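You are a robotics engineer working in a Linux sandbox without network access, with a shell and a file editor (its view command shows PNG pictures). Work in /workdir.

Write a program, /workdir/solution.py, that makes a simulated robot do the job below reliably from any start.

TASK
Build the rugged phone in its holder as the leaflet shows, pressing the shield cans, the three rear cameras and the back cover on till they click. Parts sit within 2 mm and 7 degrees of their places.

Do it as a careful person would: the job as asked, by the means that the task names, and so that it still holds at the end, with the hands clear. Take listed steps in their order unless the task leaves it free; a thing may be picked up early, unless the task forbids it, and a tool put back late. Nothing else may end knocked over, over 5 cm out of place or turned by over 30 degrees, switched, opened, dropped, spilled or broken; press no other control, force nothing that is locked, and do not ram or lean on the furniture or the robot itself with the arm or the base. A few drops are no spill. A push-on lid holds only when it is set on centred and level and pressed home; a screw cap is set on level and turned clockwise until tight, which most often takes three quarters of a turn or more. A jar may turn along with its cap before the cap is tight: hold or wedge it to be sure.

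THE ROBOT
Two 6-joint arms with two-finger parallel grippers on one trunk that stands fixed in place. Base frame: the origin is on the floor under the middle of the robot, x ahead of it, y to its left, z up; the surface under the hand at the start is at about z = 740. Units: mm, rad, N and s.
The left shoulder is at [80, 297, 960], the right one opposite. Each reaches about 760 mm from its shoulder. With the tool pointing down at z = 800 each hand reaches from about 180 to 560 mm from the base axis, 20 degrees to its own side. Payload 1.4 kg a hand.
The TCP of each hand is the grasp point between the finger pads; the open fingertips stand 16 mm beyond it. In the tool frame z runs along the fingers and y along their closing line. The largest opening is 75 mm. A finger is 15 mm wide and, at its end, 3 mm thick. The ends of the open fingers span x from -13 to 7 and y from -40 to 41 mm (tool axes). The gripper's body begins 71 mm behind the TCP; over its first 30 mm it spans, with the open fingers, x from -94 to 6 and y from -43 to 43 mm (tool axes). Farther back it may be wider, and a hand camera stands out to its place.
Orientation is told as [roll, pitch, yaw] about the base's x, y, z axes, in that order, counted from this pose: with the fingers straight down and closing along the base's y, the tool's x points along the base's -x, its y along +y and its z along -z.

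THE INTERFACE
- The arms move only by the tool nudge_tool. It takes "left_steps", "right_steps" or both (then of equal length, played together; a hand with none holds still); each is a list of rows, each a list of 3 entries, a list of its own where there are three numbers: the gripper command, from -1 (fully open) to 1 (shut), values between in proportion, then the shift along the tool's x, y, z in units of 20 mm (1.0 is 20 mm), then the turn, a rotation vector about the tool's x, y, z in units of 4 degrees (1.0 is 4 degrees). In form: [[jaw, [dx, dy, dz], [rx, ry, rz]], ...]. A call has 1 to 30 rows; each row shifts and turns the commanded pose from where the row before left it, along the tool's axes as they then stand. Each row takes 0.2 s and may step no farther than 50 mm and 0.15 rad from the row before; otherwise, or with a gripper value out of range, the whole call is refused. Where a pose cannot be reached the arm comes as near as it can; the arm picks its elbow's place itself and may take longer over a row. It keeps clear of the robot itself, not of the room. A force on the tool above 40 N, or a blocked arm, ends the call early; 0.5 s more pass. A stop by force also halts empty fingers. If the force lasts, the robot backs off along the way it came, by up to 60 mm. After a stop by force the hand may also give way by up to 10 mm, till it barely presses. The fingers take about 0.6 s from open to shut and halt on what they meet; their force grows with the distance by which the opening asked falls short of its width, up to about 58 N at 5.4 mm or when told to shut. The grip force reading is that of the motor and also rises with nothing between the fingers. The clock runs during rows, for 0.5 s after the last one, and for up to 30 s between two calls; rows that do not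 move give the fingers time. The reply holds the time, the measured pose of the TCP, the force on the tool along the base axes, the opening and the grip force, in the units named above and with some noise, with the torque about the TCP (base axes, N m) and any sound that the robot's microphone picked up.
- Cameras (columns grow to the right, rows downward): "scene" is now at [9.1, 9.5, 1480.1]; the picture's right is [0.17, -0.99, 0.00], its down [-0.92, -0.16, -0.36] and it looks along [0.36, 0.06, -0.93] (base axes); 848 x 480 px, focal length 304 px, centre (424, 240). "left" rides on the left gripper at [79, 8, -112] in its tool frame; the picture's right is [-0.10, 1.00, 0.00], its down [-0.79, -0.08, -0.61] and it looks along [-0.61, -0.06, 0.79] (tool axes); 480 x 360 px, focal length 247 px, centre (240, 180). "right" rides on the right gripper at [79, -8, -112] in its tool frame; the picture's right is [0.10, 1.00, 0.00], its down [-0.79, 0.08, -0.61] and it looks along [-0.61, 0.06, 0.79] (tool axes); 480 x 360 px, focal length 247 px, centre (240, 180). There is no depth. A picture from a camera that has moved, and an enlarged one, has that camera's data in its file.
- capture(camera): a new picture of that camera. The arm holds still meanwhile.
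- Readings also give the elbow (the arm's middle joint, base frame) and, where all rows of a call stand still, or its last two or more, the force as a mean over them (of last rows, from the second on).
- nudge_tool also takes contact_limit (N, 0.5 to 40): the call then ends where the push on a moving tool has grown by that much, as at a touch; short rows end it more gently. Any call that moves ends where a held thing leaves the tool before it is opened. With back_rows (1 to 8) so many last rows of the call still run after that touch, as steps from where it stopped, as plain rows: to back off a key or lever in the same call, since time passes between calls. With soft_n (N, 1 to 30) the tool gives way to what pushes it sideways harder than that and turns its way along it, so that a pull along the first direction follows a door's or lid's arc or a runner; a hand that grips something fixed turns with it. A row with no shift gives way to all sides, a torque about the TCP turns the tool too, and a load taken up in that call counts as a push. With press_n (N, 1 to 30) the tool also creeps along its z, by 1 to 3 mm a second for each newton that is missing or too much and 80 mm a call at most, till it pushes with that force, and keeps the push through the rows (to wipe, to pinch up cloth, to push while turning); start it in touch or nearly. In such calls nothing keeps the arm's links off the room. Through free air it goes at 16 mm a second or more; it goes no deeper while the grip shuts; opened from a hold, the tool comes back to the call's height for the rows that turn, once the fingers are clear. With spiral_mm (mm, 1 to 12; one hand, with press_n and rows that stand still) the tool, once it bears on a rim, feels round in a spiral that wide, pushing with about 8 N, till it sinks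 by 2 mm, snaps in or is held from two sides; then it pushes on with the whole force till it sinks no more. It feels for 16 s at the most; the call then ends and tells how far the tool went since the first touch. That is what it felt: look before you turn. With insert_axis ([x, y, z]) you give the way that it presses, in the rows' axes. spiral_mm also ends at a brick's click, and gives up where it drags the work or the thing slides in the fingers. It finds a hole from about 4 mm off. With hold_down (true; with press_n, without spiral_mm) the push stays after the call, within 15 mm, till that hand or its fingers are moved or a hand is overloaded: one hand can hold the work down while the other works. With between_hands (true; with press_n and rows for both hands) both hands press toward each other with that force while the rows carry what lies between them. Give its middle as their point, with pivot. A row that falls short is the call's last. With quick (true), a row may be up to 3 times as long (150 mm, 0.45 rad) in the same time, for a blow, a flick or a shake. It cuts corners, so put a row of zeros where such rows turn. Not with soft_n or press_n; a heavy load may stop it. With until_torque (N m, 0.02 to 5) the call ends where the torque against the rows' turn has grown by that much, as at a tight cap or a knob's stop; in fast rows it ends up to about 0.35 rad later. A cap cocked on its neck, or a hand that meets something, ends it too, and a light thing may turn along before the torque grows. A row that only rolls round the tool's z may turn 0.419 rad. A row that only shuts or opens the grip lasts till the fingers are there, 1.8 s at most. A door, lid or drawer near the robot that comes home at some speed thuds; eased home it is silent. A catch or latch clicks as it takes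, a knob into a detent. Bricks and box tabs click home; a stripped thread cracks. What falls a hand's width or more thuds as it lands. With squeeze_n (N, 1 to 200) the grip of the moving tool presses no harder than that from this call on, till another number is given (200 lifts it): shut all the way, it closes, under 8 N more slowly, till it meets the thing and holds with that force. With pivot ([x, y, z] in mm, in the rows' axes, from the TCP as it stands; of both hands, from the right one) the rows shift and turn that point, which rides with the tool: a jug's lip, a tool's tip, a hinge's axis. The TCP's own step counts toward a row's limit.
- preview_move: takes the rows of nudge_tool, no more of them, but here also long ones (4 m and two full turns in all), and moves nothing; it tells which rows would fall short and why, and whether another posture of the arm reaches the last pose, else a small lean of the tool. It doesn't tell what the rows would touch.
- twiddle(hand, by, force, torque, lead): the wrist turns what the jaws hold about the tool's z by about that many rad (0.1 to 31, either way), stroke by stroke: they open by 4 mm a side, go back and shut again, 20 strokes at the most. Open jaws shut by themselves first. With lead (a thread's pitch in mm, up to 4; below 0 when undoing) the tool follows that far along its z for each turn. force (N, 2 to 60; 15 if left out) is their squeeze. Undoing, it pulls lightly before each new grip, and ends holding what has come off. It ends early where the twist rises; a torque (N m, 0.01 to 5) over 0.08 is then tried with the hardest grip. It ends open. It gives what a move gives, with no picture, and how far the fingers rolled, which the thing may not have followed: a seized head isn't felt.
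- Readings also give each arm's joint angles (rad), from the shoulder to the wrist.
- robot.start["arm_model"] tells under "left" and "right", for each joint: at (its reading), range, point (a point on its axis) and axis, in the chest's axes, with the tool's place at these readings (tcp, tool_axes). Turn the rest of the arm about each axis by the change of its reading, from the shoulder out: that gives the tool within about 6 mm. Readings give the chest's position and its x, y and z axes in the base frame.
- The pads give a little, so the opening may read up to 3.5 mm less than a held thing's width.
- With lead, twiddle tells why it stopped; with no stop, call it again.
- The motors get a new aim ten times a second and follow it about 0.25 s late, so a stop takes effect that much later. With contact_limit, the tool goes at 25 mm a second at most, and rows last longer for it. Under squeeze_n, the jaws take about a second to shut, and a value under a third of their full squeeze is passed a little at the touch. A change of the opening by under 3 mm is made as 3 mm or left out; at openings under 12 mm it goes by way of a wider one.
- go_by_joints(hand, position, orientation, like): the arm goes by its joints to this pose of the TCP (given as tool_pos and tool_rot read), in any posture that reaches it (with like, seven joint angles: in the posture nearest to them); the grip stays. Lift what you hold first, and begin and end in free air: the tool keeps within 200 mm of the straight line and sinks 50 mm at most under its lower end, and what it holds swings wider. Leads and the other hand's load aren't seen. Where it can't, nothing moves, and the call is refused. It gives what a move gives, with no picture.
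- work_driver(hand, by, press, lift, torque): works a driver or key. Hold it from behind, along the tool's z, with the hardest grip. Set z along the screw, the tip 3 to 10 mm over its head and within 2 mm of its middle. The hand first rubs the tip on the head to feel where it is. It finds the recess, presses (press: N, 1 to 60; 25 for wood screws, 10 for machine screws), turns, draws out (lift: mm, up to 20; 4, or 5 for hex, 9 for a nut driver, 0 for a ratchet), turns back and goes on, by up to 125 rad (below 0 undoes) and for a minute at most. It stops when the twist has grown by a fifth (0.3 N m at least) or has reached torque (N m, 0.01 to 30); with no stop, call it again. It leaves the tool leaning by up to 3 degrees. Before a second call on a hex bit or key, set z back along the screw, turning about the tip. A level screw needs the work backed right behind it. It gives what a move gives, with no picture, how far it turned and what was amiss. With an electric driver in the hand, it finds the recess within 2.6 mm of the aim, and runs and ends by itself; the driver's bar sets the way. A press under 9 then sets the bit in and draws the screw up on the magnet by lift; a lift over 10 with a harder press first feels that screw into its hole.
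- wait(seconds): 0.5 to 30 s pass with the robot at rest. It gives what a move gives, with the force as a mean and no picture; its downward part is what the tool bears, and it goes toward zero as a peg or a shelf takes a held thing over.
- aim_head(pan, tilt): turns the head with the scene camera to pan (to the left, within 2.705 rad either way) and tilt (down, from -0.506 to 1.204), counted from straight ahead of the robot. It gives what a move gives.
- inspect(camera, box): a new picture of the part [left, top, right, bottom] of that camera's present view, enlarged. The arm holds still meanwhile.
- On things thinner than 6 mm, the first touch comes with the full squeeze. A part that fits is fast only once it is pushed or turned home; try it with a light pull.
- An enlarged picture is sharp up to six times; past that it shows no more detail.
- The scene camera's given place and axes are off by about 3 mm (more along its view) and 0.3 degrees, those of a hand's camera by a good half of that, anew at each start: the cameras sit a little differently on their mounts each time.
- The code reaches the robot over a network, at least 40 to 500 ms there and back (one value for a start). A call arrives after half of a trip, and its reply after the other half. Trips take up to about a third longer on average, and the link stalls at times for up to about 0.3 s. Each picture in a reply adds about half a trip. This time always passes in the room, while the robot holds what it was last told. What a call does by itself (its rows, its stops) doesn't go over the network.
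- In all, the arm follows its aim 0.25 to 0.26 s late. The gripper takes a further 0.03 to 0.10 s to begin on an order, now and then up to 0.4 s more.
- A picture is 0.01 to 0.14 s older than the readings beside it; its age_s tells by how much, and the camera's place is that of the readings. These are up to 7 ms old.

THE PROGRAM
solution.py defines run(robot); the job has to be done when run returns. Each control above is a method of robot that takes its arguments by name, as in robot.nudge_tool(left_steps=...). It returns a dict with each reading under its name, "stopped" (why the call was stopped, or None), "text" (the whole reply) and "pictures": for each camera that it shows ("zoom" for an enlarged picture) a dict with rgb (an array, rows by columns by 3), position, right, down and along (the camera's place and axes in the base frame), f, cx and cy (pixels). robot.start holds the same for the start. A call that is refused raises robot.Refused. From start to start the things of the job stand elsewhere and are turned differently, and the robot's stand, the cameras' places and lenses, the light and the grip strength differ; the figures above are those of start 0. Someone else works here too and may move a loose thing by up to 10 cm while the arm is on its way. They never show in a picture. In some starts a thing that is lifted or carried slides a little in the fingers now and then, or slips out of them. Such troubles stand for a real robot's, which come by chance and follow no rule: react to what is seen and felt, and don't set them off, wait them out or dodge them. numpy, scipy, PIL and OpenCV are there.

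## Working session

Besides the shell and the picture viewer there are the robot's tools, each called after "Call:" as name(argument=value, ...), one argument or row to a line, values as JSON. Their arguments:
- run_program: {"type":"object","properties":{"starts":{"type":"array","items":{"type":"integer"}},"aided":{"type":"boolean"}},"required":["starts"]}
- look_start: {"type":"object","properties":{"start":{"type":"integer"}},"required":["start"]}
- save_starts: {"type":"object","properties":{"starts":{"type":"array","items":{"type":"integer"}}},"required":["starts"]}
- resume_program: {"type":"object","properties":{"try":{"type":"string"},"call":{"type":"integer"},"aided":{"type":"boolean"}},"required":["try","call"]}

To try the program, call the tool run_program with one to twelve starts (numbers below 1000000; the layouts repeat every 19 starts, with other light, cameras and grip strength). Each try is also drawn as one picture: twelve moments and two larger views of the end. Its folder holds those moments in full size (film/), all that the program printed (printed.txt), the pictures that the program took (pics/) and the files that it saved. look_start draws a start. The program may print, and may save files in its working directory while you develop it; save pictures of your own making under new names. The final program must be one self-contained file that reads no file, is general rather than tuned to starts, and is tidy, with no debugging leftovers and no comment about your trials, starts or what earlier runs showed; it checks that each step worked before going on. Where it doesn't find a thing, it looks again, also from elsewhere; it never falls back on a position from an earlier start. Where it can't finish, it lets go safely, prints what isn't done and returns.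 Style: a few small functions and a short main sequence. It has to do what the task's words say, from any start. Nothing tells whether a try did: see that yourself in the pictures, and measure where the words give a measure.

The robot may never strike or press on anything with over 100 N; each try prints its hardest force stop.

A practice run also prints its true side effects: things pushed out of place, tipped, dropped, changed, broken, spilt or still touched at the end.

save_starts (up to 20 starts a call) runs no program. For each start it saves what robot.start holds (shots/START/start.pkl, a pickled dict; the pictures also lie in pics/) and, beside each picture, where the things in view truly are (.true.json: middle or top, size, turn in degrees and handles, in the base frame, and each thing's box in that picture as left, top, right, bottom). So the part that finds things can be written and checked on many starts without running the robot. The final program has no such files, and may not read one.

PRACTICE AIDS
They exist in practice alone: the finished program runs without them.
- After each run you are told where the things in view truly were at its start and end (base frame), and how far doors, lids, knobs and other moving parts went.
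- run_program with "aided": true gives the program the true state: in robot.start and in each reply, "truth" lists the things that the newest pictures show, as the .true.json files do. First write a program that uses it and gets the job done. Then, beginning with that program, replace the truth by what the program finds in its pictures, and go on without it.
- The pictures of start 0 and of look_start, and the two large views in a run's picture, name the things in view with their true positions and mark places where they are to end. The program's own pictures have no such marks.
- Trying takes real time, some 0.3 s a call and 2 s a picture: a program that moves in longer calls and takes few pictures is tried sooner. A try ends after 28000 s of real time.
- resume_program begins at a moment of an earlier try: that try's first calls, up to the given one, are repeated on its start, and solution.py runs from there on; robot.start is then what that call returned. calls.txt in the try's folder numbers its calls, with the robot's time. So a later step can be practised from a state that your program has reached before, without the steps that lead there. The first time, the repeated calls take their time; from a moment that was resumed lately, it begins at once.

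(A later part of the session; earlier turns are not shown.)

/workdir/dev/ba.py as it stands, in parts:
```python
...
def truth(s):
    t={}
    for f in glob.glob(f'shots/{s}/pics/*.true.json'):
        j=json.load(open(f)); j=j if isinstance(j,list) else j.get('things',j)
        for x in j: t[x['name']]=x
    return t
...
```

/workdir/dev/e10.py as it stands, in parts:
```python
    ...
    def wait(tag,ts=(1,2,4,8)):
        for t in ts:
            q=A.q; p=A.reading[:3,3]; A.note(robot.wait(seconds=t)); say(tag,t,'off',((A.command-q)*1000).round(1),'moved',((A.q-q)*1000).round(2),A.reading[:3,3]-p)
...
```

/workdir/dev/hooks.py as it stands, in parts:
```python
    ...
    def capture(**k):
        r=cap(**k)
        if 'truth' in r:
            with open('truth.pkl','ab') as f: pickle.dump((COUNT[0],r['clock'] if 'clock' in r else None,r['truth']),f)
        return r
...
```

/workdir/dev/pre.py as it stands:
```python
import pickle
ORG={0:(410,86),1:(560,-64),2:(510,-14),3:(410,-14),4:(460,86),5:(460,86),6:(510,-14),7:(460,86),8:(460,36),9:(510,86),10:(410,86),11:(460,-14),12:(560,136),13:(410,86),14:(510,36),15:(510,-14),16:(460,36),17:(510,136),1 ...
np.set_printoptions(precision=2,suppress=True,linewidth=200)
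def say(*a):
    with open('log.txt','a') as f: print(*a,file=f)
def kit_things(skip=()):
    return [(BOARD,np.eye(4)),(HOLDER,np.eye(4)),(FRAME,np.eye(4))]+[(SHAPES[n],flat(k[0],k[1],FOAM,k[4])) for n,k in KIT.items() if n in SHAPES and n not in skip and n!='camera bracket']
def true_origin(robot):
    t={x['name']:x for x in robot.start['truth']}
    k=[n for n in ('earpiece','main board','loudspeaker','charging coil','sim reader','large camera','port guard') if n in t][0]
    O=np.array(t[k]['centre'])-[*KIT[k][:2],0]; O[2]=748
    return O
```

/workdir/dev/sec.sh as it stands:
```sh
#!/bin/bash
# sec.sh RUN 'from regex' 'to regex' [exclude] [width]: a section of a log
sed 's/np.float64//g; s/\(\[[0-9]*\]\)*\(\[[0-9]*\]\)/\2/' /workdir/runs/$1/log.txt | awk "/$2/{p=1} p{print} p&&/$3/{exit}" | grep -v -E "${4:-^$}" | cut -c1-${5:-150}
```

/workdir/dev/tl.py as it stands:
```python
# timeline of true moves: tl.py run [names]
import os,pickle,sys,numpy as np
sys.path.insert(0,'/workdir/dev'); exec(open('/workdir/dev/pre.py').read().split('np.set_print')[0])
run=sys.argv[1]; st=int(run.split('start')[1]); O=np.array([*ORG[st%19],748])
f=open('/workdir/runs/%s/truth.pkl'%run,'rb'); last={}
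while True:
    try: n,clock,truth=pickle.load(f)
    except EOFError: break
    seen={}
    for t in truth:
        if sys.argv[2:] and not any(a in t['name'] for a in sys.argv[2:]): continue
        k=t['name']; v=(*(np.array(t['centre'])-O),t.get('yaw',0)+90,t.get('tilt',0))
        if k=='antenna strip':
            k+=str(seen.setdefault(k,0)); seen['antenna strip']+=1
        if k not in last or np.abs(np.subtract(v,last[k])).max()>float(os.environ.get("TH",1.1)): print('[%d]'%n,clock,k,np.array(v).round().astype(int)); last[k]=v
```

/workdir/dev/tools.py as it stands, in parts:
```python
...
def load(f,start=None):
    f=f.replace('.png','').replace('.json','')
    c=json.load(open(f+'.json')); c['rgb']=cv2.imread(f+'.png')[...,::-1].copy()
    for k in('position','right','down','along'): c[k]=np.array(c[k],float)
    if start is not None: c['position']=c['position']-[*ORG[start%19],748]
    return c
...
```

```bash
cd /workdir; dev/sec.sh 048_start52 'DONE large' 'GAVE' 'settle' | head -70; python3 dev/tl.py 048_start52 'medium camera'
```

```text
DONE large camera 536
medium camera left 270 5 cost 0.45 [(22.0), (8.0)]  clock 612.1
[48]    see [0.67 0.65] 0.81 [-0.09 -0.12  0.  ] [-0.  -0.  -0.2]
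[49]    see [0.67 0.65] 0.74 [-0.05 -0.    0.  ] [-0.  -0.  -0.1]
[50]    see [0.67 0.67] 0.72 [ 0.14 -0.02  0.  ] [-0. -0.  0.]
[51]    see [0.65 0.66] 0.71 [-0.07 -0.44  0.  ] [-0.  -0.1  0.1]
  gripped 12.9 of 14 in hand [ 0.68 -0.45 -0.24] [ 0.11 -0.03  0.17]
  down 0 rim 1.4 2.3 [0.79 0.71] [ 0.23 -0.34  0.8 ] [-0.3 -0.   0.2] F [-2.1 -0.1  5.6]  width 12.9
[52]    see [0.75 0.7 ] 0.83 [-0.08  1.   -0.05] [ 0.8 -0.6  0.3]
  left [0.15 0.66 1.15] [ 0.8 -0.4  0.6]
  on [-1.93  0.72 -2.16]
  on [-1.15  0.1  -1.87]
  press left 15 False [ 3.7 -2.1  7.2]
  on [-0.46  0.76 -2.18]
  press left 22 False [-5.3  2.3  5.6]
  on [-1.41  0.23 -2.16]
  press left 29 False [0.1 0.2 7.2]
  on [-0.    0.45 -2.62]
STOP stopped in row 10 (left hand): the arm was blocked (hand on something outside); the commanded pose is now the measured one [ 3.2 -0.9  6.8] 0.0 s
  press left 36 False [-2.1  1.4  1.3]
AGAIN medium camera [0.15 0.66 1.15] [ 0.8 -0.4  0.6]
medium camera left 270 5 cost 1.65 [(8.0), (8.0)]  clock 752.4
[53]    see [0.8 0.7] 0.82 [-0.07  0.02 -0.  ] [ 0.  -0.   0.2]
[54]    see [0.76 0.68] 0.74 [ 0.    0.05 -0.  ] [-0.  -0.   0.1]
[55]    see [0.77 0.71] 0.73 [ 0.02 -0.01 -0.  ] [-0.  -0.  -0.1]
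[56]    see [0.76 0.7 ] 0.76 [ 0.04  0.02 -0.  ] [ 0.  -0.  -0.1]
[57]    see [0.78 0.72] 0.71 [-0.05 -0.03  0.  ] [-0.  -0.   0.1]
  gripped 12.9 of 14 in hand [-0.58 -0.46 -0.26] [-0.12  0.01 -0.04]
  down 0 rim 1.4 2.3 [0.76 0.69] [0.17 0.57 0.8 ] [ 0.  -0.   0.3] F [ 3.1 -1.5  6.2]  width 12.9
[58]    see [0.78 0.72] 0.85 [-0.05 -0.14 -0.04] [-0.3 -0.3  0.1]
  left [0.13 0.43 1.16] [-0.3 -0.1  0.3]
  on [-0.23 -0.17 -2.29]
  press left 15 False [ 0.1 -0.3  6.7]
  on [-1.38 -0.45 -1.66]
  press left 22 False [ 1.3 -0.7  7.1]
  on [-0.62  0.41 -1.96]
  press left 29 False [-2.9  1.2  6.1]
  on [ 0.6  -0.21 -2.39]
STOP stopped in row 10 (left hand): the arm was blocked (hand on something outside); the commanded pose is now the measured one [-0.5 -0.7  6. ] 0.0 s
  press left 36 False [-6.1  2.1  0.8]
AGAIN medium camera [0.13 0.43 1.16] [-0.3 -0.1  0.3]
medium camera left 270 5 cost 1.65 [(8.0), (8.0)]  clock 892.6
[59]    see [0.78 0.69] 0.82 [-0.03  0.02 -0.  ] [-0.1 -0.1  0.2]
[60]    see [0.76 0.69] 0.75 [-0.    0.07  0.  ] [-0.  -0.   0.2]
  gripped 12.9 of 14 in hand [ 1.31 -0.77 -0.15] [-0.29  0.24  0.25]
  down 0 rim 1.4 2.3 [0.73 0.68] [0.15 0.52 0.33] [0.5 0.  0.3] F [-3.1  1.4  6.2]  width 12.9
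[61]    see [0.73 0.71] 0.81 [-0.02 -0.19 -0.04] [-0.8 -0.6  0.2]
  left [0.13 0.33 1.16] [-0.8 -0.5  0.5]
  on [-0.45 -0.07 -1.52]
  press left 15 False [ 4.5 -1.7  7.1]
  on [-1.02  1.17 -2.1 ]
  press left 22 False [-0.7 -0.2  8. ]
  on [ 0.66  0.29 -2.29]
  press left 29 False [ 4.5 -2.   8.5]
  on [-1.1  -0.19 -1.88]
STOP stopped in row 10 (left hand): the arm was blocked (hand on something outside); the commanded pose is now the measured one [ 1.5 -0.6  6.4] 0.0 s
  press left 36 False [ 2.5 -0.8  1.8]
AGAIN medium camera [0.13 0.33 1.16] [-0.8 -0.5  0.5]
medium camera left 270 5 cost 1.65 [(8.0), (8.0)]  clock 1002.9
[62]    see [0.74 0.7 ] 0.84 [-0.04  0.09 -0.  ] [ 0.  -0.   0.2]
[63]    see [0.7  0.67] 0.73 [ 0.   -0.01 -0.  ] [-0.  -0.   0.1]
[64]    see [0.71 0.69] 0.66 [-0.02  0.02 -0.  ] [-0.  -0.   0.2]
[65]    see [0.71 0.68] 0.72 [ 0.01 -0.01 -0.  ] [-0. -0.  0.]
  gripped 12.9 of 14 in hand [-0.77 -0.75 -0.73] [-0.22  0.09  0.2 ]
  down 0 rim 1.4 2.3 [0.73 0.68] [ 0.13 -0.04  0.4 ] [-0.6  0.2  0.3] F [-1.2  0.2  5. ]  width 12.9
[66]    see [0.72 0.67] 0.81 [ 0.    0.42 -0.03] [-0.6 -0.5  0.4]
  left [0.13 0.38 1.17] [-0.6 -0.4  0.7]
  on [-0.52  0.42 -1.68]
  press left 15 False [-0.3  0.3  6.4]
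  on [ 0.65  0.96 -1.85]
[0] None medium camera [-97 275  12   0   0]
```

```bash
cd /workdir; ls runs/048_start52 | head -20; grep -n -i -E "snap|click|thud|crack|sound" runs/048_start52/calls.txt | head -20; head -c 1500 runs/048_start52/calls.txt; grep -h -E "^  on|press" runs/048_start{47,35,29,52}/log.txt | head -70
```

```text
calls.txt
film
film.png
loc001.pkl
loc002.pkl
loc003.pkl
loc004.pkl
loc005.pkl
loc006.pkl
loc007.pkl
loc008.pkl
loc009.pkl
loc010.pkl
loc011.pkl
loc012.pkl
loc013.pkl
loc014.pkl
loc015.pkl
loc016.pkl
loc017.pkl
1 0.9 s go_by_joints
2 1.8 s go_by_joints
3 2.0 s capture
4 8.1 s go_by_joints
5 8.3 s preview_move
6 12.8 s nudge_tool
7 13.8 s go_by_joints
8 14.0 s preview_move
9 19.4 s nudge_tool
10 20.3 s go_by_joints
11 20.5 s preview_move
12 26.0 s nudge_tool
13 26.3 s capture
14 27.7 s go_by_joints
15 27.9 s preview_move
16 33.6 s nudge_tool
17 34.6 s go_by_joints
18 34.8 s preview_move
19 40.9 s nudge_tool
20 41.1 s capture
21 41.8 s preview_move
22 42.7 s go_by_joints
23 43.0 s preview_move
24 49.1 s nudge_tool
25 50.0 s go_by_joints
26 50.2 s preview_move
27 56.0 s nudge_tool
28 56.2 s capture
29 56.6 s inspect
30 60.8 s go_by_joints
31 61.0 s preview_move
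32 65.0 s nudge_tool
33 65.2 s capture
34 65.6 s inspect
35 66.9 s go_by_joints
36 67.1 s preview_move
37 72.9 s nudge_tool
38 73.8 s go_by_joints
39 74.1 s preview_move
40 80.8 s nudge_tool
41 81.8 s nudge_tool
42 82.0 s capture
43 82.5 s inspect
44 84.9 s preview_move
45 85.8 s go_by_joints
46 86.0 s preview_move
47 92.8 s nudge_tool
48 93.9 s nudge_tool
49 94.9 s go_by_joints
50 95.1 s preview_move
51 99.4 s nudge_tool
52 99.6 s capture
53 100.1 s inspect
54 104.0 s go_by_joints
55 104.2 s preview_move
56 108.5 s nudge_tool
57 108.7 s capture
58 109.2 s inspect
59 110.4 s go_by_joints
60 113.8 s nudge_tool
61 114.0 s capture
62 114.5 s inspect
63 118.0 s go_by_joints
64 118.2 s preview_move
65 124.0 s nudge_tool
66 125.4 s go_by_joints
67 125.6 s preview_move
68 131.3 s nudge_tool
69 131.6 s capture
70 132.1 s inspect
71 132.  on [ 0.5   0.73 -1.34]
  press left 15 True [-3.2  0.8  6.5]
  on [-1.5   1.36 -1.45]
  on [ 0.39  0.94 -1.59]
  press left 15 True [-3.3  0.3  6.9]
  on [ 0.71  0.29 -1.27]
  press left 15 True [-2.6  1.5  6.1]
  on [-0.22  0.04 -1.6 ]
  press left 15 True [-5.6  1.9  5.8]
  on [ 1.    0.39 -1.08]
  press left 15 True [-3.8  1.   5.7]
  on [-0.52  0.93 -0.61]
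  press left 15 True [-3.2  0.5  7.1]
  on [ 0.76 -0.   -0.79]
  press left 15 True [-5.9  2.   6. ]
  on [ 1.03 -0.62 -0.77]
  press left 15 True [-3.3  1.2  7.2]
  on [ 0.42  0.23 -0.74]
  press left 15 True [-0.3 -0.5  6. ]
  on [ 0.19  0.25 -0.15]
  press left 15 True [ 2.5 -0.7  6.8]
  on [ 0.66  0.2  -0.29]
  press left 15 False [-5.1  3.3  5.3]
  on [-0.94  0.04 -0.86]
  press left 22 True [0.4 0.  5.8]
  on [-0.14 -0.03 -0.1 ]
  press left 15 True [-0.8  0.7  7.9]
  on [-0.29  0.64 -0.72]
  press left 15 True [ 1.3 -1.1  8.2]
  on [-0.13 -0.08 -0.09]
  press left 15 True [-0.3  0.1  7.2]
  on [-1.24 -0.29 -0.51]
  press left 15 True [-2.   0.6  7.7]
  on [-0.11 -0.09 -0.45]
  press left 15 True [-3.   0.1  6. ]
  on [-0.37  0.69 -0.42]
  press left 15 False [-2.5  1.2  6.5]
  on [ 0.65  0.22 -0.57]
  press left 22 False [-2.7  0.1  6.8]
  on [ 0.1   0.49 -0.53]
  press left 29 True [ 1.5 -1.   9.1]
  on [-0.03 -0.69 -0.66]
  press left 15 True [-1.8  1.5  7.6]
  on [ 0.41  0.56 -0.85]
  press left 15 True [-0.9  0.8  6.1]
  on [-0.03  0.17 -0.15]
  press left 15 True [ 0.8 -2.4  5.4]
  on [-1.93  0.72 -2.16]
  on [-1.15  0.1  -1.87]
  press left 15 False [ 3.7 -2.1  7.2]
  on [-0.46  0.76 -2.18]
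  press left 22 False [-5.3  2.3  5.6]
  on [-1.41  0.23 -2.16]
  press left 29 False [0.1 0.2 7.2]
  on [-0.    0.45 -2.62]
  press left 36 False [-2.1  1.4  1.3]
  on [-0.23 -0.17 -2.29]
  press left 15 False [ 0.1 -0.3  6.7]
  on [-1.38 -0.45 -1.66]
  press left 22 False [ 1.3 -0.7  7.1]
  on [-0.62  0.41 -1.96]
  press left 29 False [-2.9  1.2  6.1]
  on [ 0.6  -0.21 -2.39]
  press left 36 False [-6.1  2.1  0.8]
  on [-0.45 -0.07 -1.52]
  press left 15 False [ 4.5 -1.7  7.1]
  on [-1.02  1.17 -2.1 ]
  press left 22 False [-0.7 -0.2  8. ]
  on [ 0.66  0.29 -2.29]
  press left 29 False [ 4.5 -2.   8.5]
```

```bash
cd /workdir; cat dev/tl.py; python3 - <<'E'
import pickle
f=open('runs/048_start52/truth.pkl','rb')
last=None
while True:
    try: c,clk,t=pickle.load(f)
    except EOFError: break
    row={x['name']:(x.get('centre'),x.get('turn')) for x in t if 'camera' in x['name'] or 'can' in x['name'] or 'main' in x['name']}
    if c in (40,44,47,52,53,58,61,66) : print(c,clk,row)
E
```

```text
# timeline of true moves: tl.py run [names]
import os,pickle,sys,numpy as np
sys.path.insert(0,'/workdir/dev'); exec(open('/workdir/dev/pre.py').read().split('np.set_print')[0])
run=sys.argv[1]; st=int(run.split('start')[1]); O=np.array([*ORG[st%19],748])
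f=open('/workdir/runs/%s/truth.pkl'%run,'rb'); last={}
while True:
    try: n,clock,truth=pickle.load(f)
    except EOFError: break
    seen={}
    for t in truth:
        if sys.argv[2:] and not any(a in t['name'] for a in sys.argv[2:]): continue
        k=t['name']; v=(*(np.array(t['centre'])-O),t.get('yaw',0)+90,t.get('tilt',0))
        if k=='antenna strip':
            k+=str(seen.setdefault(k,0)); seen['antenna strip']+=1
        if k not in last or np.abs(np.subtract(v,last[k])).max()>float(os.environ.get("TH",1.1)): print('[%d]'%n,clock,k,np.array(v).round().astype(int)); last[k]=v
40 None {'selfie camera': ([535.0, 110.0, 767.0], None), 'main board': ([509.0, 84.0, 768.0], None), 'camera bracket': ([348.0, 275.0, 751.0], None), 'long shield can': ([493.0, 74.0, 771.0], None), 'large camera': ([413.0, 261.0, 760.0], None)}
40 None {'selfie camera': ([535.0, 110.0, 767.0], None), 'main board': ([509.0, 84.0, 768.0], None), 'camera bracket': ([348.0, 275.0, 751.0], None), 'long shield can': ([493.0, 74.0, 770.0], None), 'short shield can': ([483.0, 311.0, 758.0], None), 'large camera': ([413.0, 261.0, 760.0], None)}
44 None {'selfie camera': ([535.0, 110.0, 767.0], None), 'main board': ([509.0, 83.0, 768.0], None), 'camera bracket': ([348.0, 275.0, 751.0], None), 'long shield can': ([493.0, 73.0, 770.0], None), 'large camera': ([413.0, 261.0, 760.0], None), 'medium camera': ([413.0, 311.0, 760.0], None)}
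47 None {'selfie camera': ([535.0, 110.0, 767.0], None), 'main board': ([509.0, 83.0, 768.0], None), 'camera bracket': ([348.0, 275.0, 751.0], None), 'long shield can': ([493.0, 73.0, 770.0], None), 'short shield can': ([523.0, 73.0, 770.0], None), 'large camera': ([486.0, 90.0, 773.0], None)}
47 None {'selfie camera': ([535.0, 110.0, 767.0], None), 'main board': ([509.0, 83.0, 768.0], None), 'camera bracket': ([348.0, 275.0, 751.0], None), 'long shield can': ([493.0, 73.0, 770.0], None), 'short shield can': ([523.0, 73.0, 770.0], None), 'large camera': ([486.0, 90.0, 772.0], None)}
52 None {'selfie camera': ([535.0, 110.0, 767.0], None), 'main board': ([510.0, 84.0, 768.0], None), 'camera bracket': ([348.0, 275.0, 751.0], None), 'long shield can': ([494.0, 73.0, 770.0], None), 'short shield can': ([524.0, 73.0, 770.0], None), 'large camera': ([487.0, 90.0, 772.0], None)}
52 None {'selfie camera': ([536.0, 110.0, 767.0], None), 'main board': ([510.0, 84.0, 768.0], None), 'camera bracket': ([348.0, 275.0, 751.0], None), 'long shield can': ([494.0, 73.0, 770.0], None), 'short shield can': ([524.0, 73.0, 770.0], None), 'large camera': ([487.0, 90.0, 772.0], None)}
52 None {'selfie camera': ([536.0, 110.0, 767.0], None), 'main board': ([510.0, 84.0, 768.0], None), 'camera bracket': ([348.0, 275.0, 751.0], None), 'long shield can': ([494.0, 73.0, 770.0], None), 'short shield can': ([524.0, 73.0, 770.0], None), 'large camera': ([487.0, 90.0, 772.0], None)}
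52 None {'selfie camera': ([535.0, 110.0, 767.0], None), 'main board': ([510.0, 84.0, 768.0], None), 'camera bracket': ([348.0, 275.0, 751.0], None), 'long shield can': ([494.0, 73.0, 770.0], None), 'short shield can': ([524.0, 73.0, 770.0], None), 'large camera': ([487.0, 90.0, 772.0], None)}
52 None {'selfie camera': ([535.0, 110.0, 767.0], None), 'main board': ([510.0, 84.0, 768.0], None), 'camera bracket': ([348.0, 275.0, 751.0], None), 'long shield can': ([494.0, 73.0, 770.0], None), 'short shield can': ([524.0, 73.0, 770.0], None), 'large camera': ([487.0, 90.0, 772.0], None)}
52 None {'selfie camera': ([535.0, 110.0, 767.0], None), 'main board': ([510.0, 84.0, 768.0], None), 'camera bracket': ([348.0, 275.0, 751.0], None), 'long shield can': ([494.0, 73.0, 770.0], None), 'short shield can': ([524.0, 73.0, 770.0], None), 'large camera': ([487.0, 90.0, 772.0], None)}
53 None {'selfie camera': ([535.0, 110.0, 767.0], None), 'main board': ([510.0, 84.0, 768.0], None), 'camera bracket': ([348.0, 275.0, 751.0], None), 'long shield can': ([494.0, 73.0, 770.0], None), 'short shield can': ([524.0, 73.0, 770.0], None), 'large camera': ([487.0, 90.0, 772.0], None)}
58 None {'selfie camera': ([535.0, 110.0, 767.0], None), 'main board': ([510.0, 84.0, 768.0], None), 'camera bracket': ([348.0, 275.0, 751.0], None), 'long shield can': ([494.0, 73.0, 770.0], None), 'short shield can': ([524.0, 73.0, 770.0], None), 'large camera': ([487.0, 90.0, 772.0], None)}
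58 None {'selfie camera': ([535.0, 110.0, 767.0], None), 'main board': ([510.0, 84.0, 768.0], None), 'camera bracket': ([348.0, 275.0, 751.0], None), 'long shield can': ([494.0, 73.0, 770.0], None), 'short shield can': ([524.0, 73.0, 770.0], None), 'large camera': ([487.0, 90.0, 772.0], None)}
58 None {'selfie camera': ([535.0, 110.0, 767.0], None), 'main board': ([510.0, 84.0, 768.0], None), 'camera bracket': ([348.0, 275.0, 751.0], None), 'long shield can': ([494.0, 73.0, 770.0], None), 'short shield can': ([524.0, 73.0, 770.0], None), 'large camera': ([487.0, 90.0, 772.0], None)}
58 None {'selfie camera': ([535.0, 110.0, 767.0], None), 'main board': ([510.0, 83.0, 768.0], None), 'camera bracket': ([348.0, 275.0, 751.0], None), 'long shield can': ([494.0, 73.0, 770.0], None), 'short shield can': ([524.0, 73.0, 770.0], None), 'large camera': ([487.0, 90.0, 772.0], None)}
58 None {'selfie camera': ([535.0, 110.0, 767.0], None), 'main board': ([510.0, 83.0, 768.0], None), 'camera bracket': ([348.0, 275.0, 751.0], None), 'long shield can': ([494.0, 73.0, 770.0], None), 'short shield can': ([524.0, 73.0, 770.0], None), 'large camera': ([487.0, 90.0, 772.0], None)}
61 None {'selfie camera': ([537.0, 110.0, 767.0], None), 'main board': ([510.0, 84.0, 768.0], None), 'camera bracket': ([348.0, 275.0, 751.0], None), 'long shield can': ([494.0, 73.0, 770.0], None), 'short shield can': ([524.0, 73.0, 770.0], None), 'large camera': ([487.0, 90.0, 772.0], None)}
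61 None {'selfie camera': ([537.0, 110.0, 767.0], None), 'main board': ([510.0, 83.0, 768.0], None), 'camera bracket': ([348.0, 275.0, 751.0], None), 'long shield can': ([494.0, 73.0, 770.0], None), 'short shield can': ([524.0, 73.0, 770.0], None), 'large camera': ([487.0, 90.0, 772.0], None)}
61 None {'selfie camera': ([537.0, 110.0, 767.0], None), 'main board': ([510.0, 83.0, 768.0], None), 'camera bracket': ([348.0, 275.0, 751.0], None), 'long shield can': ([494.0, 73.0, 770.0], None), 'short shield can': ([524.0, 73.0, 770.0], None), 'large camera': ([487.0, 90.0, 772.0], None)}
61 None {'selfie camera': ([537.0, 110.0, 767.0], None), 'main board': ([510.0, 83.0, 768.0], None), 'camera bracket': ([348.0, 275.0, 751.0], None), 'long shield can': ([494.0, 73.0, 770.0], None), 'short shield can': ([524.0, 73.0, 770.0], None), 'large camera': ([488.0, 90.0, 772.0], None)}
61 None {'selfie camera': ([537.0, 110.0, 767.0], None), 'main board': ([510.0, 83.0, 768.0], None), 'camera bracket': ([348.0, 275.0, 751.0], None), 'long shield can': ([494.0, 73.0, 770.0], None), 'short shield can': ([524.0, 73.0, 770.0], None), 'large camera': ([488.0, 90.0, 772.0], None)}
66 None {'selfie camera': ([537.0, 110.0, 767.0], None), 'main board': ([511.0, 83.0, 768.0], None), 'camera bracket': ([348.0, 275.0, 751.0], None), 'long shield can': ([495.0, 73.0, 770.0], None), 'short shield can': ([525.0, 73.0, 770.0], None), 'large camera': ([488.0, 90.0, 772.0], None)}
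66 None {'selfie camera': ([537.0, 110.0, 767.0], None), 'main board': ([511.0, 83.0, 768.0], None), 'camera bracket': ([348.0, 275.0, 751.0], None), 'long shield can': ([494.0, 73.0, 770.0], None), 'short shield can': ([524.0, 73.0, 770.0], None), 'large camera': ([488.0, 90.0, 772.0], None)}
66 None {'selfie camera': ([537.0, 110.0, 767.0], None), 'main board': ([511.0, 83.0, 768.0], None), 'camera bracket': ([348.0, 275.0, 751.0], None), 'long shield can': ([495.0, 73.0, 770.0], None), 'short shield can': ([525.0, 73.0, 770.0], None), 'large camera': ([488.0, 90.0, 772.0], None)}
66 None {'selfie camera': ([537.0, 110.0, 767.0], None), 'main board': ([511.0, 83.0, 768.0], None), 'camera bracket': ([348.0, 275.0, 751.0], None), 'long shield can': ([494.0, 73.0, 770.0], None), 'short shield can': ([524.0, 73.0, 770.0], None), 'large camera': ([488.0, 90.0, 772.0], None)}
66 None {'selfie camera': ([537.0, 110.0, 767.0], None), 'main board': ([511.0, 83.0, 768.0], None), 'camera bracket': ([348.0, 275.0, 751.0], None), 'long shield can': ([494.0, 73.0, 770.0], None), 'short shield can': ([524.0, 73.0, 770.0], None), 'large camera': ([488.0, 90.0, 772.0], None)}
```

```bash
cd /workdir; cat dev/show.py; python3 dev/show.py 048_start52 52 53 58 61 ; dev/sec.sh 048_start52 'DONE short' 'DONE large' 'xxx' | head -40
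```

```text
# usage: show.py run n1 n2 ... : draws the located part in the saved views
exec(open('/workdir/dev/lib.py').read())
def loadloc(run,n):
    d=pickle.load(open(glob.glob('/workdir/runs/%s/loc%03d.pkl'%(run if '_' in run else run+'*',int(n)))[0],'rb')); vs=[]
    for v in d['views']:
        w=View(dict(rgb=cv2.imdecode(v['jpg'],1),f=v['f'],cx=v['centre'][0]+.5,cy=v['centre'][1]+.5),v['T'],v.get('enlarged',v['f']>300)); w.free=cv2.imdecode(v['free'],0); vs.append(w)
    d['views']=vs; return d
if __name__=='__main__':
    ims=[]; a=sys.argv[2:]; wide='-w' in a; plain='-p' in a; env='-e' in a
    for n in [x for x in a if x[0]!='-']:
        d=loadloc(sys.argv[1],n)
        for v in d['views'] if wide else d['views'][-1:]:
            es=[] if plain else [Edges(v,[(SHAPES[d['name'][0]],d['T'])],d['others'])]+([Edges(v,d['others'],[(SHAPES[d['name'][0]],d['T'])])] if env else [])
            im=draw(v,es,s=640/v.rgb.shape[1]); cv2.putText(im,'%s %s %.2f'%(n,d['name'][0],d['share']),(5,18),0,.6,(0,255,255),2); ims.append(im)
    sheet(ims,min(len(ims),2 if len(ims)<5 else 3),'/workdir/v/a.png')
DONE short shield can 477
large camera left 270 5 cost 0.2 [(22.0), (12.0)]  clock 548.5
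[44]    see [0.65 0.66] 0.84 [-0.09  0.01  0.  ] [-0.1  0.  -0.1]
    settle 0 [ 0.35  0.51 14.23]
    settle 1 [ 0.06 -0.15 -0.36]
[45]    see [0.65 0.66] 0.68 [-0.08 -0.04  0.  ] [-0.   0.  -0.1]
    settle 0 [-0.43 -0.23 -0.65]
    settle 1 [-0.72  1.79  0.11]
[46]    see [0.65 0.66] 0.72 [0.26 0.35 0.  ] [-0.  -0.1  0.3]
    settle 0 [-0.03  1.45  0.3 ]
  gripped 16.0 of 17 in hand [ 0.01 -1.97 -0.48] [-0.14 -0.02  0.27]
    settle 0 [0.1  0.03 3.37]
    settle 1 [ 0.9  -0.35  0.43]
  down 0 rim 2.5 2.3 [0.8  0.67] [-0.22 -0.18  0.84] [-0.2 -0.1 -0.4] F [-1.1 -0.5  5.4]  width 16.0
[47]    see [0.79 0.69] 0.83 [-0.1  -0.09  0.02] [-0.1  0.1  0. ]
  left [-0.31 -0.27  1.22] [-0.1  0.3 -0.4]
    settle 0 [ 1.86 -0.71  8.05]
    settle 1 [-1.09  1.11  1.27]
  on [-0.03  0.17 -0.15]
  press left 15 True [ 0.8 -2.4  5.4]
DONE large camera 536
```

View /workdir/v/a.png

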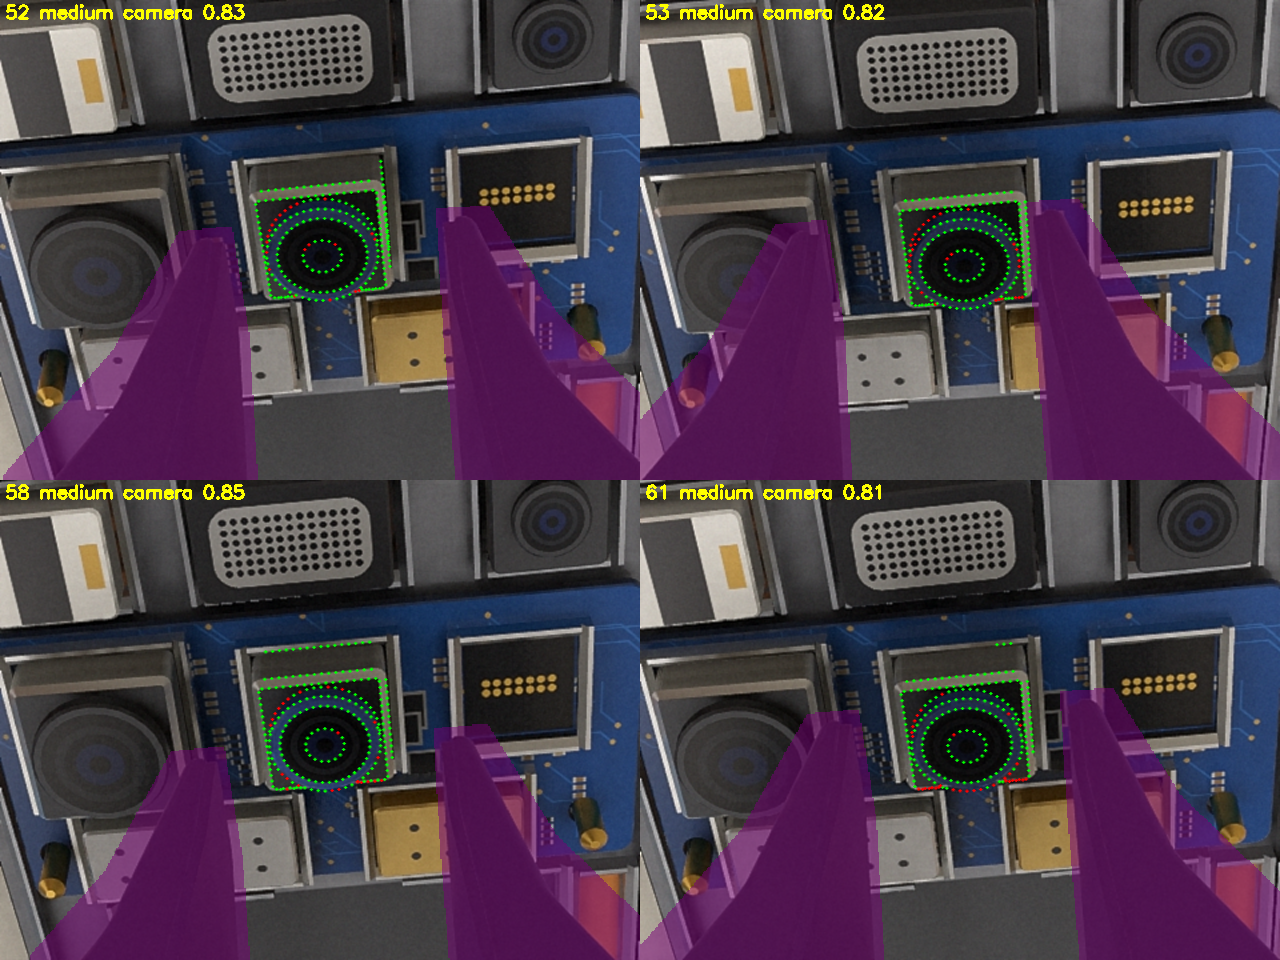

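```bash
cd /workdir; ls runs/048_start52 | grep -v loc; cat runs/048_start52/printed.txt | head; awk '$2>605 && $2<700' runs/048_start52/calls.txt | tr '\n' ';'; ls dev
```

```text
calls.txt
film
film.png
log.txt
pics
printed.txt
solution.py
truth.pkl
Stopped because the medium camera does not go in. Not fitted: medium camera, small camera, camera bracket, loudspeaker, vibration motor, sim reader, charge port board, port guard, far antenna strip, near antenna strip, battery, charging coil, back cover.
346 606.9 s nudge_tool;347 610.4 s nudge_tool;348 612.1 s nudge_tool;349 614.2 s nudge_tool;350 615.1 s go_by_joints;351 621.9 s nudge_tool;352 622.8 s nudge_tool;353 623.0 s capture;354 623.4 s inspect;355 626.9 s nudge_tool;356 630.0 s nudge_tool;357 633.1 s nudge_tool;358 633.4 s capture;359 633.8 s inspect;360 637.2 s nudge_tool;361 640.5 s nudge_tool;362 640.7 s capture;363 641.0 s inspect;364 644.6 s nudge_tool;365 647.9 s nudge_tool;366 648.1 s capture;367 648.5 s inspect;368 651.2 s nudge_tool;369 653.0 s nudge_tool;370 653.9 s go_by_joints;371 658.8 s nudge_tool;372 659.0 s capture;373 659.5 s inspect;374 663.2 s nudge_tool;375 666.3 s nudge_tool;376 666.5 s capture;377 667.0 s inspect;378 668.6 s nudge_tool;379 670.4 s nudge_tool;380 672.1 s nudge_tool;381 672.3 s capture;382 672.8 s inspect;383 675.2 s nudge_tool;384 676.1 s go_by_joints;385 682.0 s nudge_tool;386 682.3 s capture;387 682.8 s inspect;388 686.6 s nudge_tool;389 689.7 s nudge_tool;390 692.8 s nudge_tool;391 695.9 s nudge_tool;392 697.6 s nudge_tool;393 697.9 s capture;394 698.4 s inspect;P.json
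ba.py
base.py
brt.pkl
e1.py
e10.py
e11.py
e12.py
e13.py
e14.py
e15.py
e16.py
e17.py
e18.py
e19.py
e2.py
e20.py
e21.py
e22.py
e23.py
e24.py
e25.py
e3.py
e4.py
e5.py
e6.py
e7.py
e8.py
e9.py
ed.py
ev.sh
g_old.py
groups.pkl
hooks.py
kin.py
lg.sh
lib.py
log10.pkl
log3.pkl
mk.sh
model_t.py
mont.py
none.py
pre.py
reach.py
s2.py
sec.sh
show.py
st.py
st2.py
t1.py
t10.py
t11.py
t12.py
t13.py
t14.py
t15.py
t16.py
t17.py
t18.py
t19.py
t2.py
t20.py
t21.py
t22.py
t23.py
t24.py
t25.py
t26.py
t27.py
t28.py
t29.py
t3.py
t30.py
t31.py
t32.py
t33.py
t34.py
t35.py
t36.py
t37.py
t38.py
t39.py
t4.py
t40.py
t5.py
t6.py
t7.py
t8.py
t9.py
tips.pkl
tl.py
tools.py
tr.py
```

```bash
cd /workdir; cat > solution.py <<'E'
def run(robot):
    print('START', robot.start['text'])
    print('CAP', robot.capture(camera='left')['text'])
    print('INS', robot.inspect(camera='left', box=[150,100,330,235])['text'][-400:])
    print('WAIT', robot.wait(seconds=1)['text'][-400:])
E
```

```text
(no output)
```

Call:
resume_program(
  try="048_start52",
  call=375,
)

```text
start 52: the program ran to its end; ended at 669 s after 3 calls; force stops 0; side effects: rp wide camera is still touched; picture: runs/049_start52/film.png
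truly, at the start (base frame, mm): earpiece middle [553.0, 261.0, 759.0], turned 0.0 degrees; selfie camera middle [553.0, 311.0, 759.0], turned -90.0 degrees; loudspeaker middle [553.0, -219.0, 759.0], turned -90.0 degrees; vibration motor middle [553.0, -279.0, 759.0], turned -90.0 degrees; sim reader middle [488.0, -219.0, 759.0], turned 0.0 degrees; antenna strip middle [498.0, -279.0, 759.0], turned -90.0 degrees; antenna strip middle [453.0, -279.0, 759.0], turned -90.0 degrees; main board middle [513.0, 196.0, 758.0], turned -90.0 degrees; camera bracket middle [464.0, 213.0, 756.0], turned 73.0 degrees; charge port board middle [383.0, -219.0, 758.0], turned -90.0 degrees; port guard middle [383.0, -279.0, 759.0], turned -90.0 degrees; flat battery middle [523.0, -132.0, 760.0], turned -90.0 degrees; charging coil middle [388.0, -134.0, 758.0], turned -90.0 degrees; long shield can middle [483.0, 261.0, 758.0], turned -90.0 degrees; large camera middle [413.0, 261.0, 760.0], turned -90.0 degrees; medium camera middle [413.0, 311.0, 760.0], turned -90.0 degrees
truly, at the end (base frame, mm): earpiece middle [509.0, 110.0, 767.0], turned -90.0 degrees; selfie camera middle [535.0, 110.0, 767.0], turned -90.0 degrees; headphone socket middle [483.0, 110.0, 767.0], turned -91.0 degrees; loudspeaker middle [553.0, -219.0, 759.0], turned -90.0 degrees; vibration motor middle [553.0, -279.0, 759.0], turned -90.0 degrees; antenna strip middle [498.0, -279.0, 759.0], turned -90.0 degrees; antenna strip middle [453.0, -279.0, 759.0], turned -90.0 degrees; main board middle [509.0, 84.0, 768.0], turned -90.0 degrees; camera bracket middle [348.0, 275.0, 751.0], turned 0.0 degrees; charge port board middle [383.0, -219.0, 758.0], turned -90.0 degrees; port guard middle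 [383.0, -279.0, 759.0], turned -90.0 degrees; flat battery middle [523.0, -132.0, 760.0], turned -90.0 degrees; charging coil middle [388.0, -134.0, 758.0], turned -90.0 degrees; long shield can middle [493.0, 73.0, 770.0], turned -90.0 degrees; short shield can middle [523.0, 73.0, 770.0], turned -90.0 degrees; large camera middle [486.0, 90.0, 772.0], turned -91.0 degrees
START clock: 666.3
left_tool_pos: [510.8, 89.5, 788.2]
left_tool_rot: [0.016, -0.066, -1.573]
left_force: [-0.5, -0.4, 5.4]
left_wrist_torque: [-0.03, 0.0, 0.01]
left_width: 12.9
left_gripper_force: 29.8
left_joint angles: [0.497, 1.126, 0.0, 0.857, 1.115, 1.52, -1.073]
left_elbow: [287.1, 177.1, 1074.0]
right_tool_pos: [259.2, -396.3, 962.8]
right_tool_rot: [0.033, -0.031, 0.01]
right_force: [-0.1, 0.7, 0.5]
right_wrist_torque: [0.02, -0.04, 0.02]
right_width: 75.0
right_gripper_force: 0.1
right_joint angles: [-0.403, -0.052, 0.0, 1.941, 1.239, 1.527, -0.414]
right_elbow: [66.0, -302.1, 1224.0]
left joints allow a turn about the tool's z of: [0.873, -3.142]
chest position: [0.0, 0.1, 960.0]
chest axes: [[1.0, 0.0, 0.0001], [0.0, 1.0, 0.0], [-0.0001, 0.0, 1.0]]
CAP taken
INS 2.67 times; it has an f, cx and cy of its own
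WAIT rot: [0.033, -0.031, 0.01]
right_force: [-0.1, 0.2, 1.0]
right_mean force: [-0.1, 0.1, 0.1]
right_wrist_torque: [-0.03, -0.03, -0.03]
right_width: 75.0
right_gripper_force: 0.0
right_joint angles: [-0.403, -0.052, 0.0, 1.941, 1.239, 1.527, -0.414]
right_elbow: [66.0, -302.1, 1224.0]
chest position: [0.0, 0.1, 960.0]
chest axes: [[1.0, 0.0, 0.0001], [0.0, 1.0, 0.0], [-0.0001, 0.0, 1.0]]
heard: snap
```

```bash
cd /workdir; cat > solution.py <<'E'
import time
def run(robot):
    print('CAP', robot.capture(camera='left')['text'])
    time.sleep(3)
    r=robot.capture(camera='left'); print('CAP', r['text'], list(r))
    r=robot.nudge_tool(left_steps=[[1,[0,0,0],[0,0,0]]]); print('NUDGE', r['text'][:120], '...', r['text'][-100:])
    r=robot.wait(seconds=1); print('WAIT', r['text'][:120], '...', r['text'][-100:])
E
```

```text
(no output)
```

Call:
resume_program(
  try="048_start52",
  call=375,
)

```text
start 52: the program ran to its end; ended at 673 s after 4 calls; force stops 0; side effects: rp wide camera is still touched; picture: runs/050_start52/film.png
truly, at the start (base frame, mm): earpiece middle [553.0, 261.0, 759.0], turned 0.0 degrees; selfie camera middle [553.0, 311.0, 759.0], turned -90.0 degrees; loudspeaker middle [553.0, -219.0, 759.0], turned -90.0 degrees; vibration motor middle [553.0, -279.0, 759.0], turned -90.0 degrees; sim reader middle [488.0, -219.0, 759.0], turned 0.0 degrees; antenna strip middle [498.0, -279.0, 759.0], turned -90.0 degrees; antenna strip middle [453.0, -279.0, 759.0], turned -90.0 degrees; main board middle [513.0, 196.0, 758.0], turned -90.0 degrees; camera bracket middle [464.0, 213.0, 756.0], turned 73.0 degrees; charge port board middle [383.0, -219.0, 758.0], turned -90.0 degrees; port guard middle [383.0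, -279.0, 759.0], turned -90.0 degrees; flat battery middle [523.0, -132.0, 760.0], turned -90.0 degrees; charging coil middle [388.0, -134.0, 758.0], turned -90.0 degrees; long shield can middle [483.0, 261.0, 758.0], turned -90.0 degrees; large camera middle [413.0, 261.0, 760.0], turned -90.0 degrees; medium camera middle [413.0, 311.0, 760.0], turned -90.0 degrees
truly, at the end (base frame, mm): earpiece middle [509.0, 110.0, 767.0], turned -90.0 degrees; selfie camera middle [535.0, 110.0, 767.0], turned -90.0 degrees; headphone socket middle [483.0, 110.0, 767.0], turned -91.0 degrees; loudspeaker middle [553.0, -219.0, 759.0], turned -90.0 degrees; vibration motor middle [553.0, -279.0, 759.0], turned -90.0 degrees; antenna strip middle [498.0, -279.0, 759.0], turned -90.0 degrees; antenna strip middle [453.0, -279.0, 759.0], turned -90.0 degrees; main board middle [509.0, 84.0, 768.0], turned -90.0 degrees; camera bracket middle [348.0, 275.0, 751.0], turned 0.0 degrees; charge port board middle [383.0, -219.0, 758.0], turned -90.0 degrees; port guard middle [383.0, -279.0, 759.0], turned -90.0 degrees; flat battery middle [523.0, -132.0, 760.0], turned -90.0 degrees; charging coil middle [388.0, -134.0, 758.0], turned -90.0 degrees; long shield can middle [493.0, 73.0, 770.0], turned -90.0 degrees; short shield can middle [523.0, 73.0, 770.0], turned -90.0 degrees; large camera middle [486.0, 90.0, 772.0], turned -91.0 degrees
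CAP taken
CAP taken ['stopped', 'text', 'taken', 'pictures']
NUDGE clock: 670.9
left_tool_pos: [510.7, 89.5, 787.6]
left_tool_rot: [0.014, -0.068, -1.573]
left_force: [2.4, -1.1, 6.1]
lef ... t position: [0.0, 0.1, 960.0]
chest axes: [[1.0, 0.0, 0.0001], [0.0, 1.0, 0.0], [-0.0001, 0.0, 1.0]]
WAIT clock: 672.6
left_tool_pos: [510.6, 89.5, 787.6]
left_tool_rot: [0.014, -0.068, -1.573]
left_force: [2.0, -1.8, 6.4]
lef ... t position: [0.0, 0.1, 960.0]
chest axes: [[1.0, 0.0, 0.0001], [0.0, 1.0, 0.0], [-0.0001, 0.0, 1.0]]
```

```bash
cd /workdir; dev/sec.sh 048_start36 'DONE port guard' 'GAVE' 'settle' 170 | head -50; python3 dev/tl.py 048_start36 antenna | tail -20
```

```text
DONE port guard 906
far antenna strip right 0 5 cost 0.2 [(22.0), 12] ('via', array([ -60., -140.,    0.]), (0.0)) clock 880.2
[79]    see [0.98 0.92] 0.87 [-0.19 -0.1  -0.  ] [-0.  -0.1  0.1]
[80]    see [0.96 0.97] 0.88 [0.29 0.12 0.  ] [-0.  -0.1  0.1]
[81]    see [0.98 0.91] 0.85 [-0.31 -0.1  -0.  ] [-0.  -0.1 -0.1]
  gripped 19.0 of 20 in hand [-0.39 -0.18 -0.45] [-0.03  0.03 -0.14]
  down 0 rim 0.0 1.7 [0.85 0.79] [-0.18 -0.55 -0.59] [0.3 0.1 0.1] F [3.4 2.7 5.9]  width 19.0
[82]    see [0.84 0.77] 0.94 [-0.04 -0.09 -0.01] [-0.  -2.3 -0.4]
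  left [-0.22 -0.63 -0.01] [-0.  -2.3 -0.3]
AGAIN far antenna strip [ -92.82 -154.63  -15.41] [-0.  -2.3 -0.3]
far antenna strip left 270 5 cost 0.2 [(22.0), (12.0)]  clock 1033.5
[83]    see [0.71 0.71] 0.72 [0.1  0.47 0.  ] [0. 0. 0.]
[84]    see [0.7  0.67] 0.58 [ 0.04  0.05 -0.  ] [ 0.  0. -0.]
  gripped 3.8 of 5 in hand [-0.11 -0.84  0.02] [ 0.   -0.04 -0.06]
  down 0 rim 1.5 1.7 [0.65 0.57] [-0.08 -0.73 -1.06] [-0.2  0.2  0. ] F [-4.9  1.3  4.3]  width 3.8
[85]    see [0.68 0.63] 0.2 [ 0.5   0.2  -0.01] [-0.5  0.2 -0.6] | 0.35 [ 0.61  1.77 -0.04] [ 0.8  0.1 -0.7] ev 0.29
  left [-0.08 -0.73  0.  ] [0. 0. 0.]
FAILED far antenna strip the far antenna strip lies amiss [('left', 16.8), ('right', 31.9)] False
[90]   examined far antenna strip [0.5  0.09 0.5  0.09] [28.15 15.42 18.51] 0.2 lean 8.8 evidence 0.11 ground [15.45 16.9 ]
  not found: this is not the far antenna strip
[91]  search far antenna strip [32.52 13.27  0.  ] 0.442 [39.45 14.03  0.  ] -180
[96]   examined far antenna strip [0.69 0.11 0.69 0.11] [28.84 15.85 17.41] 1.8 lean 15.4 evidence 0.12 ground [15.45 16.9 ]
AGAIN far antenna strip [-3.76  1.85  2.01] [  6.2 -14.1   2.5]
far antenna strip left 270 5 cost 0.77 [(12.0), (12.0)]  clock 1152.2
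[97]    see [0.55 0.49] 0.28 [-0.18  0.53 -0.  ] [-0.  -0.  -2.8] ev -0.16
[98]    see [0.54 0.47] 0.22 [-0.33  0.65 -0.  ] [-0.  -0.  -1.8] ev -0.15
[99]    see [0.56 0.5 ] 0.15 [-0.23  0.09 -0.  ] [ 0.  -0.  -2.4] ev -0.13
  crept [-0.72  0.91  1.88]
[100]    see [0.55 0.52] 0.26 [-0.07  0.13  0.  ] [ 0.  -0.  -2.2] ev -0.2
[101]    see [0.57 0.52] 0.21 [-0.09  0.28  0.  ] [-0.  -0.  -2.1] ev -0.19
  gripped 0.0 of 5 in hand [-0.24 -3.15 -0.35] [-0.43 -0.01 -0.35]
FAILED far antenna strip the fingers missed the far antenna strip [('left', 0.0), ('right', 31.9)] True
[106]   examined far antenna strip [0.47 0.1  0.47 0.1 ] [31.41 15.27 18.32] 0.7 lean 25.7 evidence 0.29 ground [15.45 16.9 ]
AGAIN far antenna strip [-1.19  1.27  2.92] [  4.9 -25.2   1.7]
far antenna strip left 270 5 cost 1.34 [(12.0), (12.0)]  clock 1218.7
[107]    see [0.62 0.59] 0.36 [ 0.    0.48 -0.  ] [-0.   0.  -1.1] ev 0.23
[108]    see [0.56 0.59] 0.24 [ 0.43  0.74 -0.  ] [-0.   0.  -0.9] ev 0.2
  crept [0.48 1.33 1.91]
[109]    see [0.52 0.6 ] 0.19 [-0.06  0.6  -0.  ] [ 0.   0.  -0.9] ev 0.19
[110]    see [0.59 0.6 ] 0.2 [-0.06  0.49 -0.  ] [ 0.   0.  -1.1] ev 0.19
  gripped 0.0 of 5 in hand [ 0.13 -2.2  -0.52] [-0.25 -0.14 -0.23]
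FAILED far antenna strip the fingers missed the far antenna strip [('left', 0.0), ('right', 31.9)] True
[115]   examined far antenna strip [0.87 0.11 0.87 0.11] [34.   14.93 19.38] -3.9 lean 61.8 evidence 0.35 ground [15.45 15.45]
AGAIN far antenna strip [1.4  0.93 3.98] [  3.8 -61.7   0. ]
FAILED far antenna strip no grip suits the far antenna strip [('left', 74.6), ('right', 31.9)] False
[120]   examined far antenna strip [0.87 0.1  0.87 0.1 ] [33.99 14.95 19.34] -3.7 lean 61.9 evidence 0.35 ground [15.45 15.45]
AGAIN far antenna strip [1.39 0.95 3.94] [  3.8 -61.8   0.1]
FAILED far antenna strip no grip suits the far antenna strip [('left', 74.6), ('right', 31.9)] False
[125]   examined far antenna strip [0.84 0.11 0.84 0.11] [34.51 14.59 18.51] -2.8 lean 61.9 evidence 0.36 ground [15.45 16.9 ]
AGAIN far antenna strip [1.91 0.59 3.11] [  2.8 -61.9   0.1]
[0] None antenna strip0 [ -12 -315   11    0    0]
[0] None antenna strip1 [ -57 -315   11    0    0]
[81] None antenna strip0 [ -59 -142   10    0    0]
[81] None antenna strip0 [ -60 -141    3    0    1]
[84] None antenna strip0 [32 14 27  0  1]
[84] None antenna strip0 [33 14 19  0  1]
[84] None antenna strip0 [32 14 19 -1 54]
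[97] None antenna strip0 [32 14 19  0 56]
[99] None antenna strip0 [33 14 19  0 62]
[101] None antenna strip0 [33 14 19  0 65]
[108] None antenna strip0 [32 14 19  0 60]
[110] None antenna strip0 [33 14 19  0 65]
```

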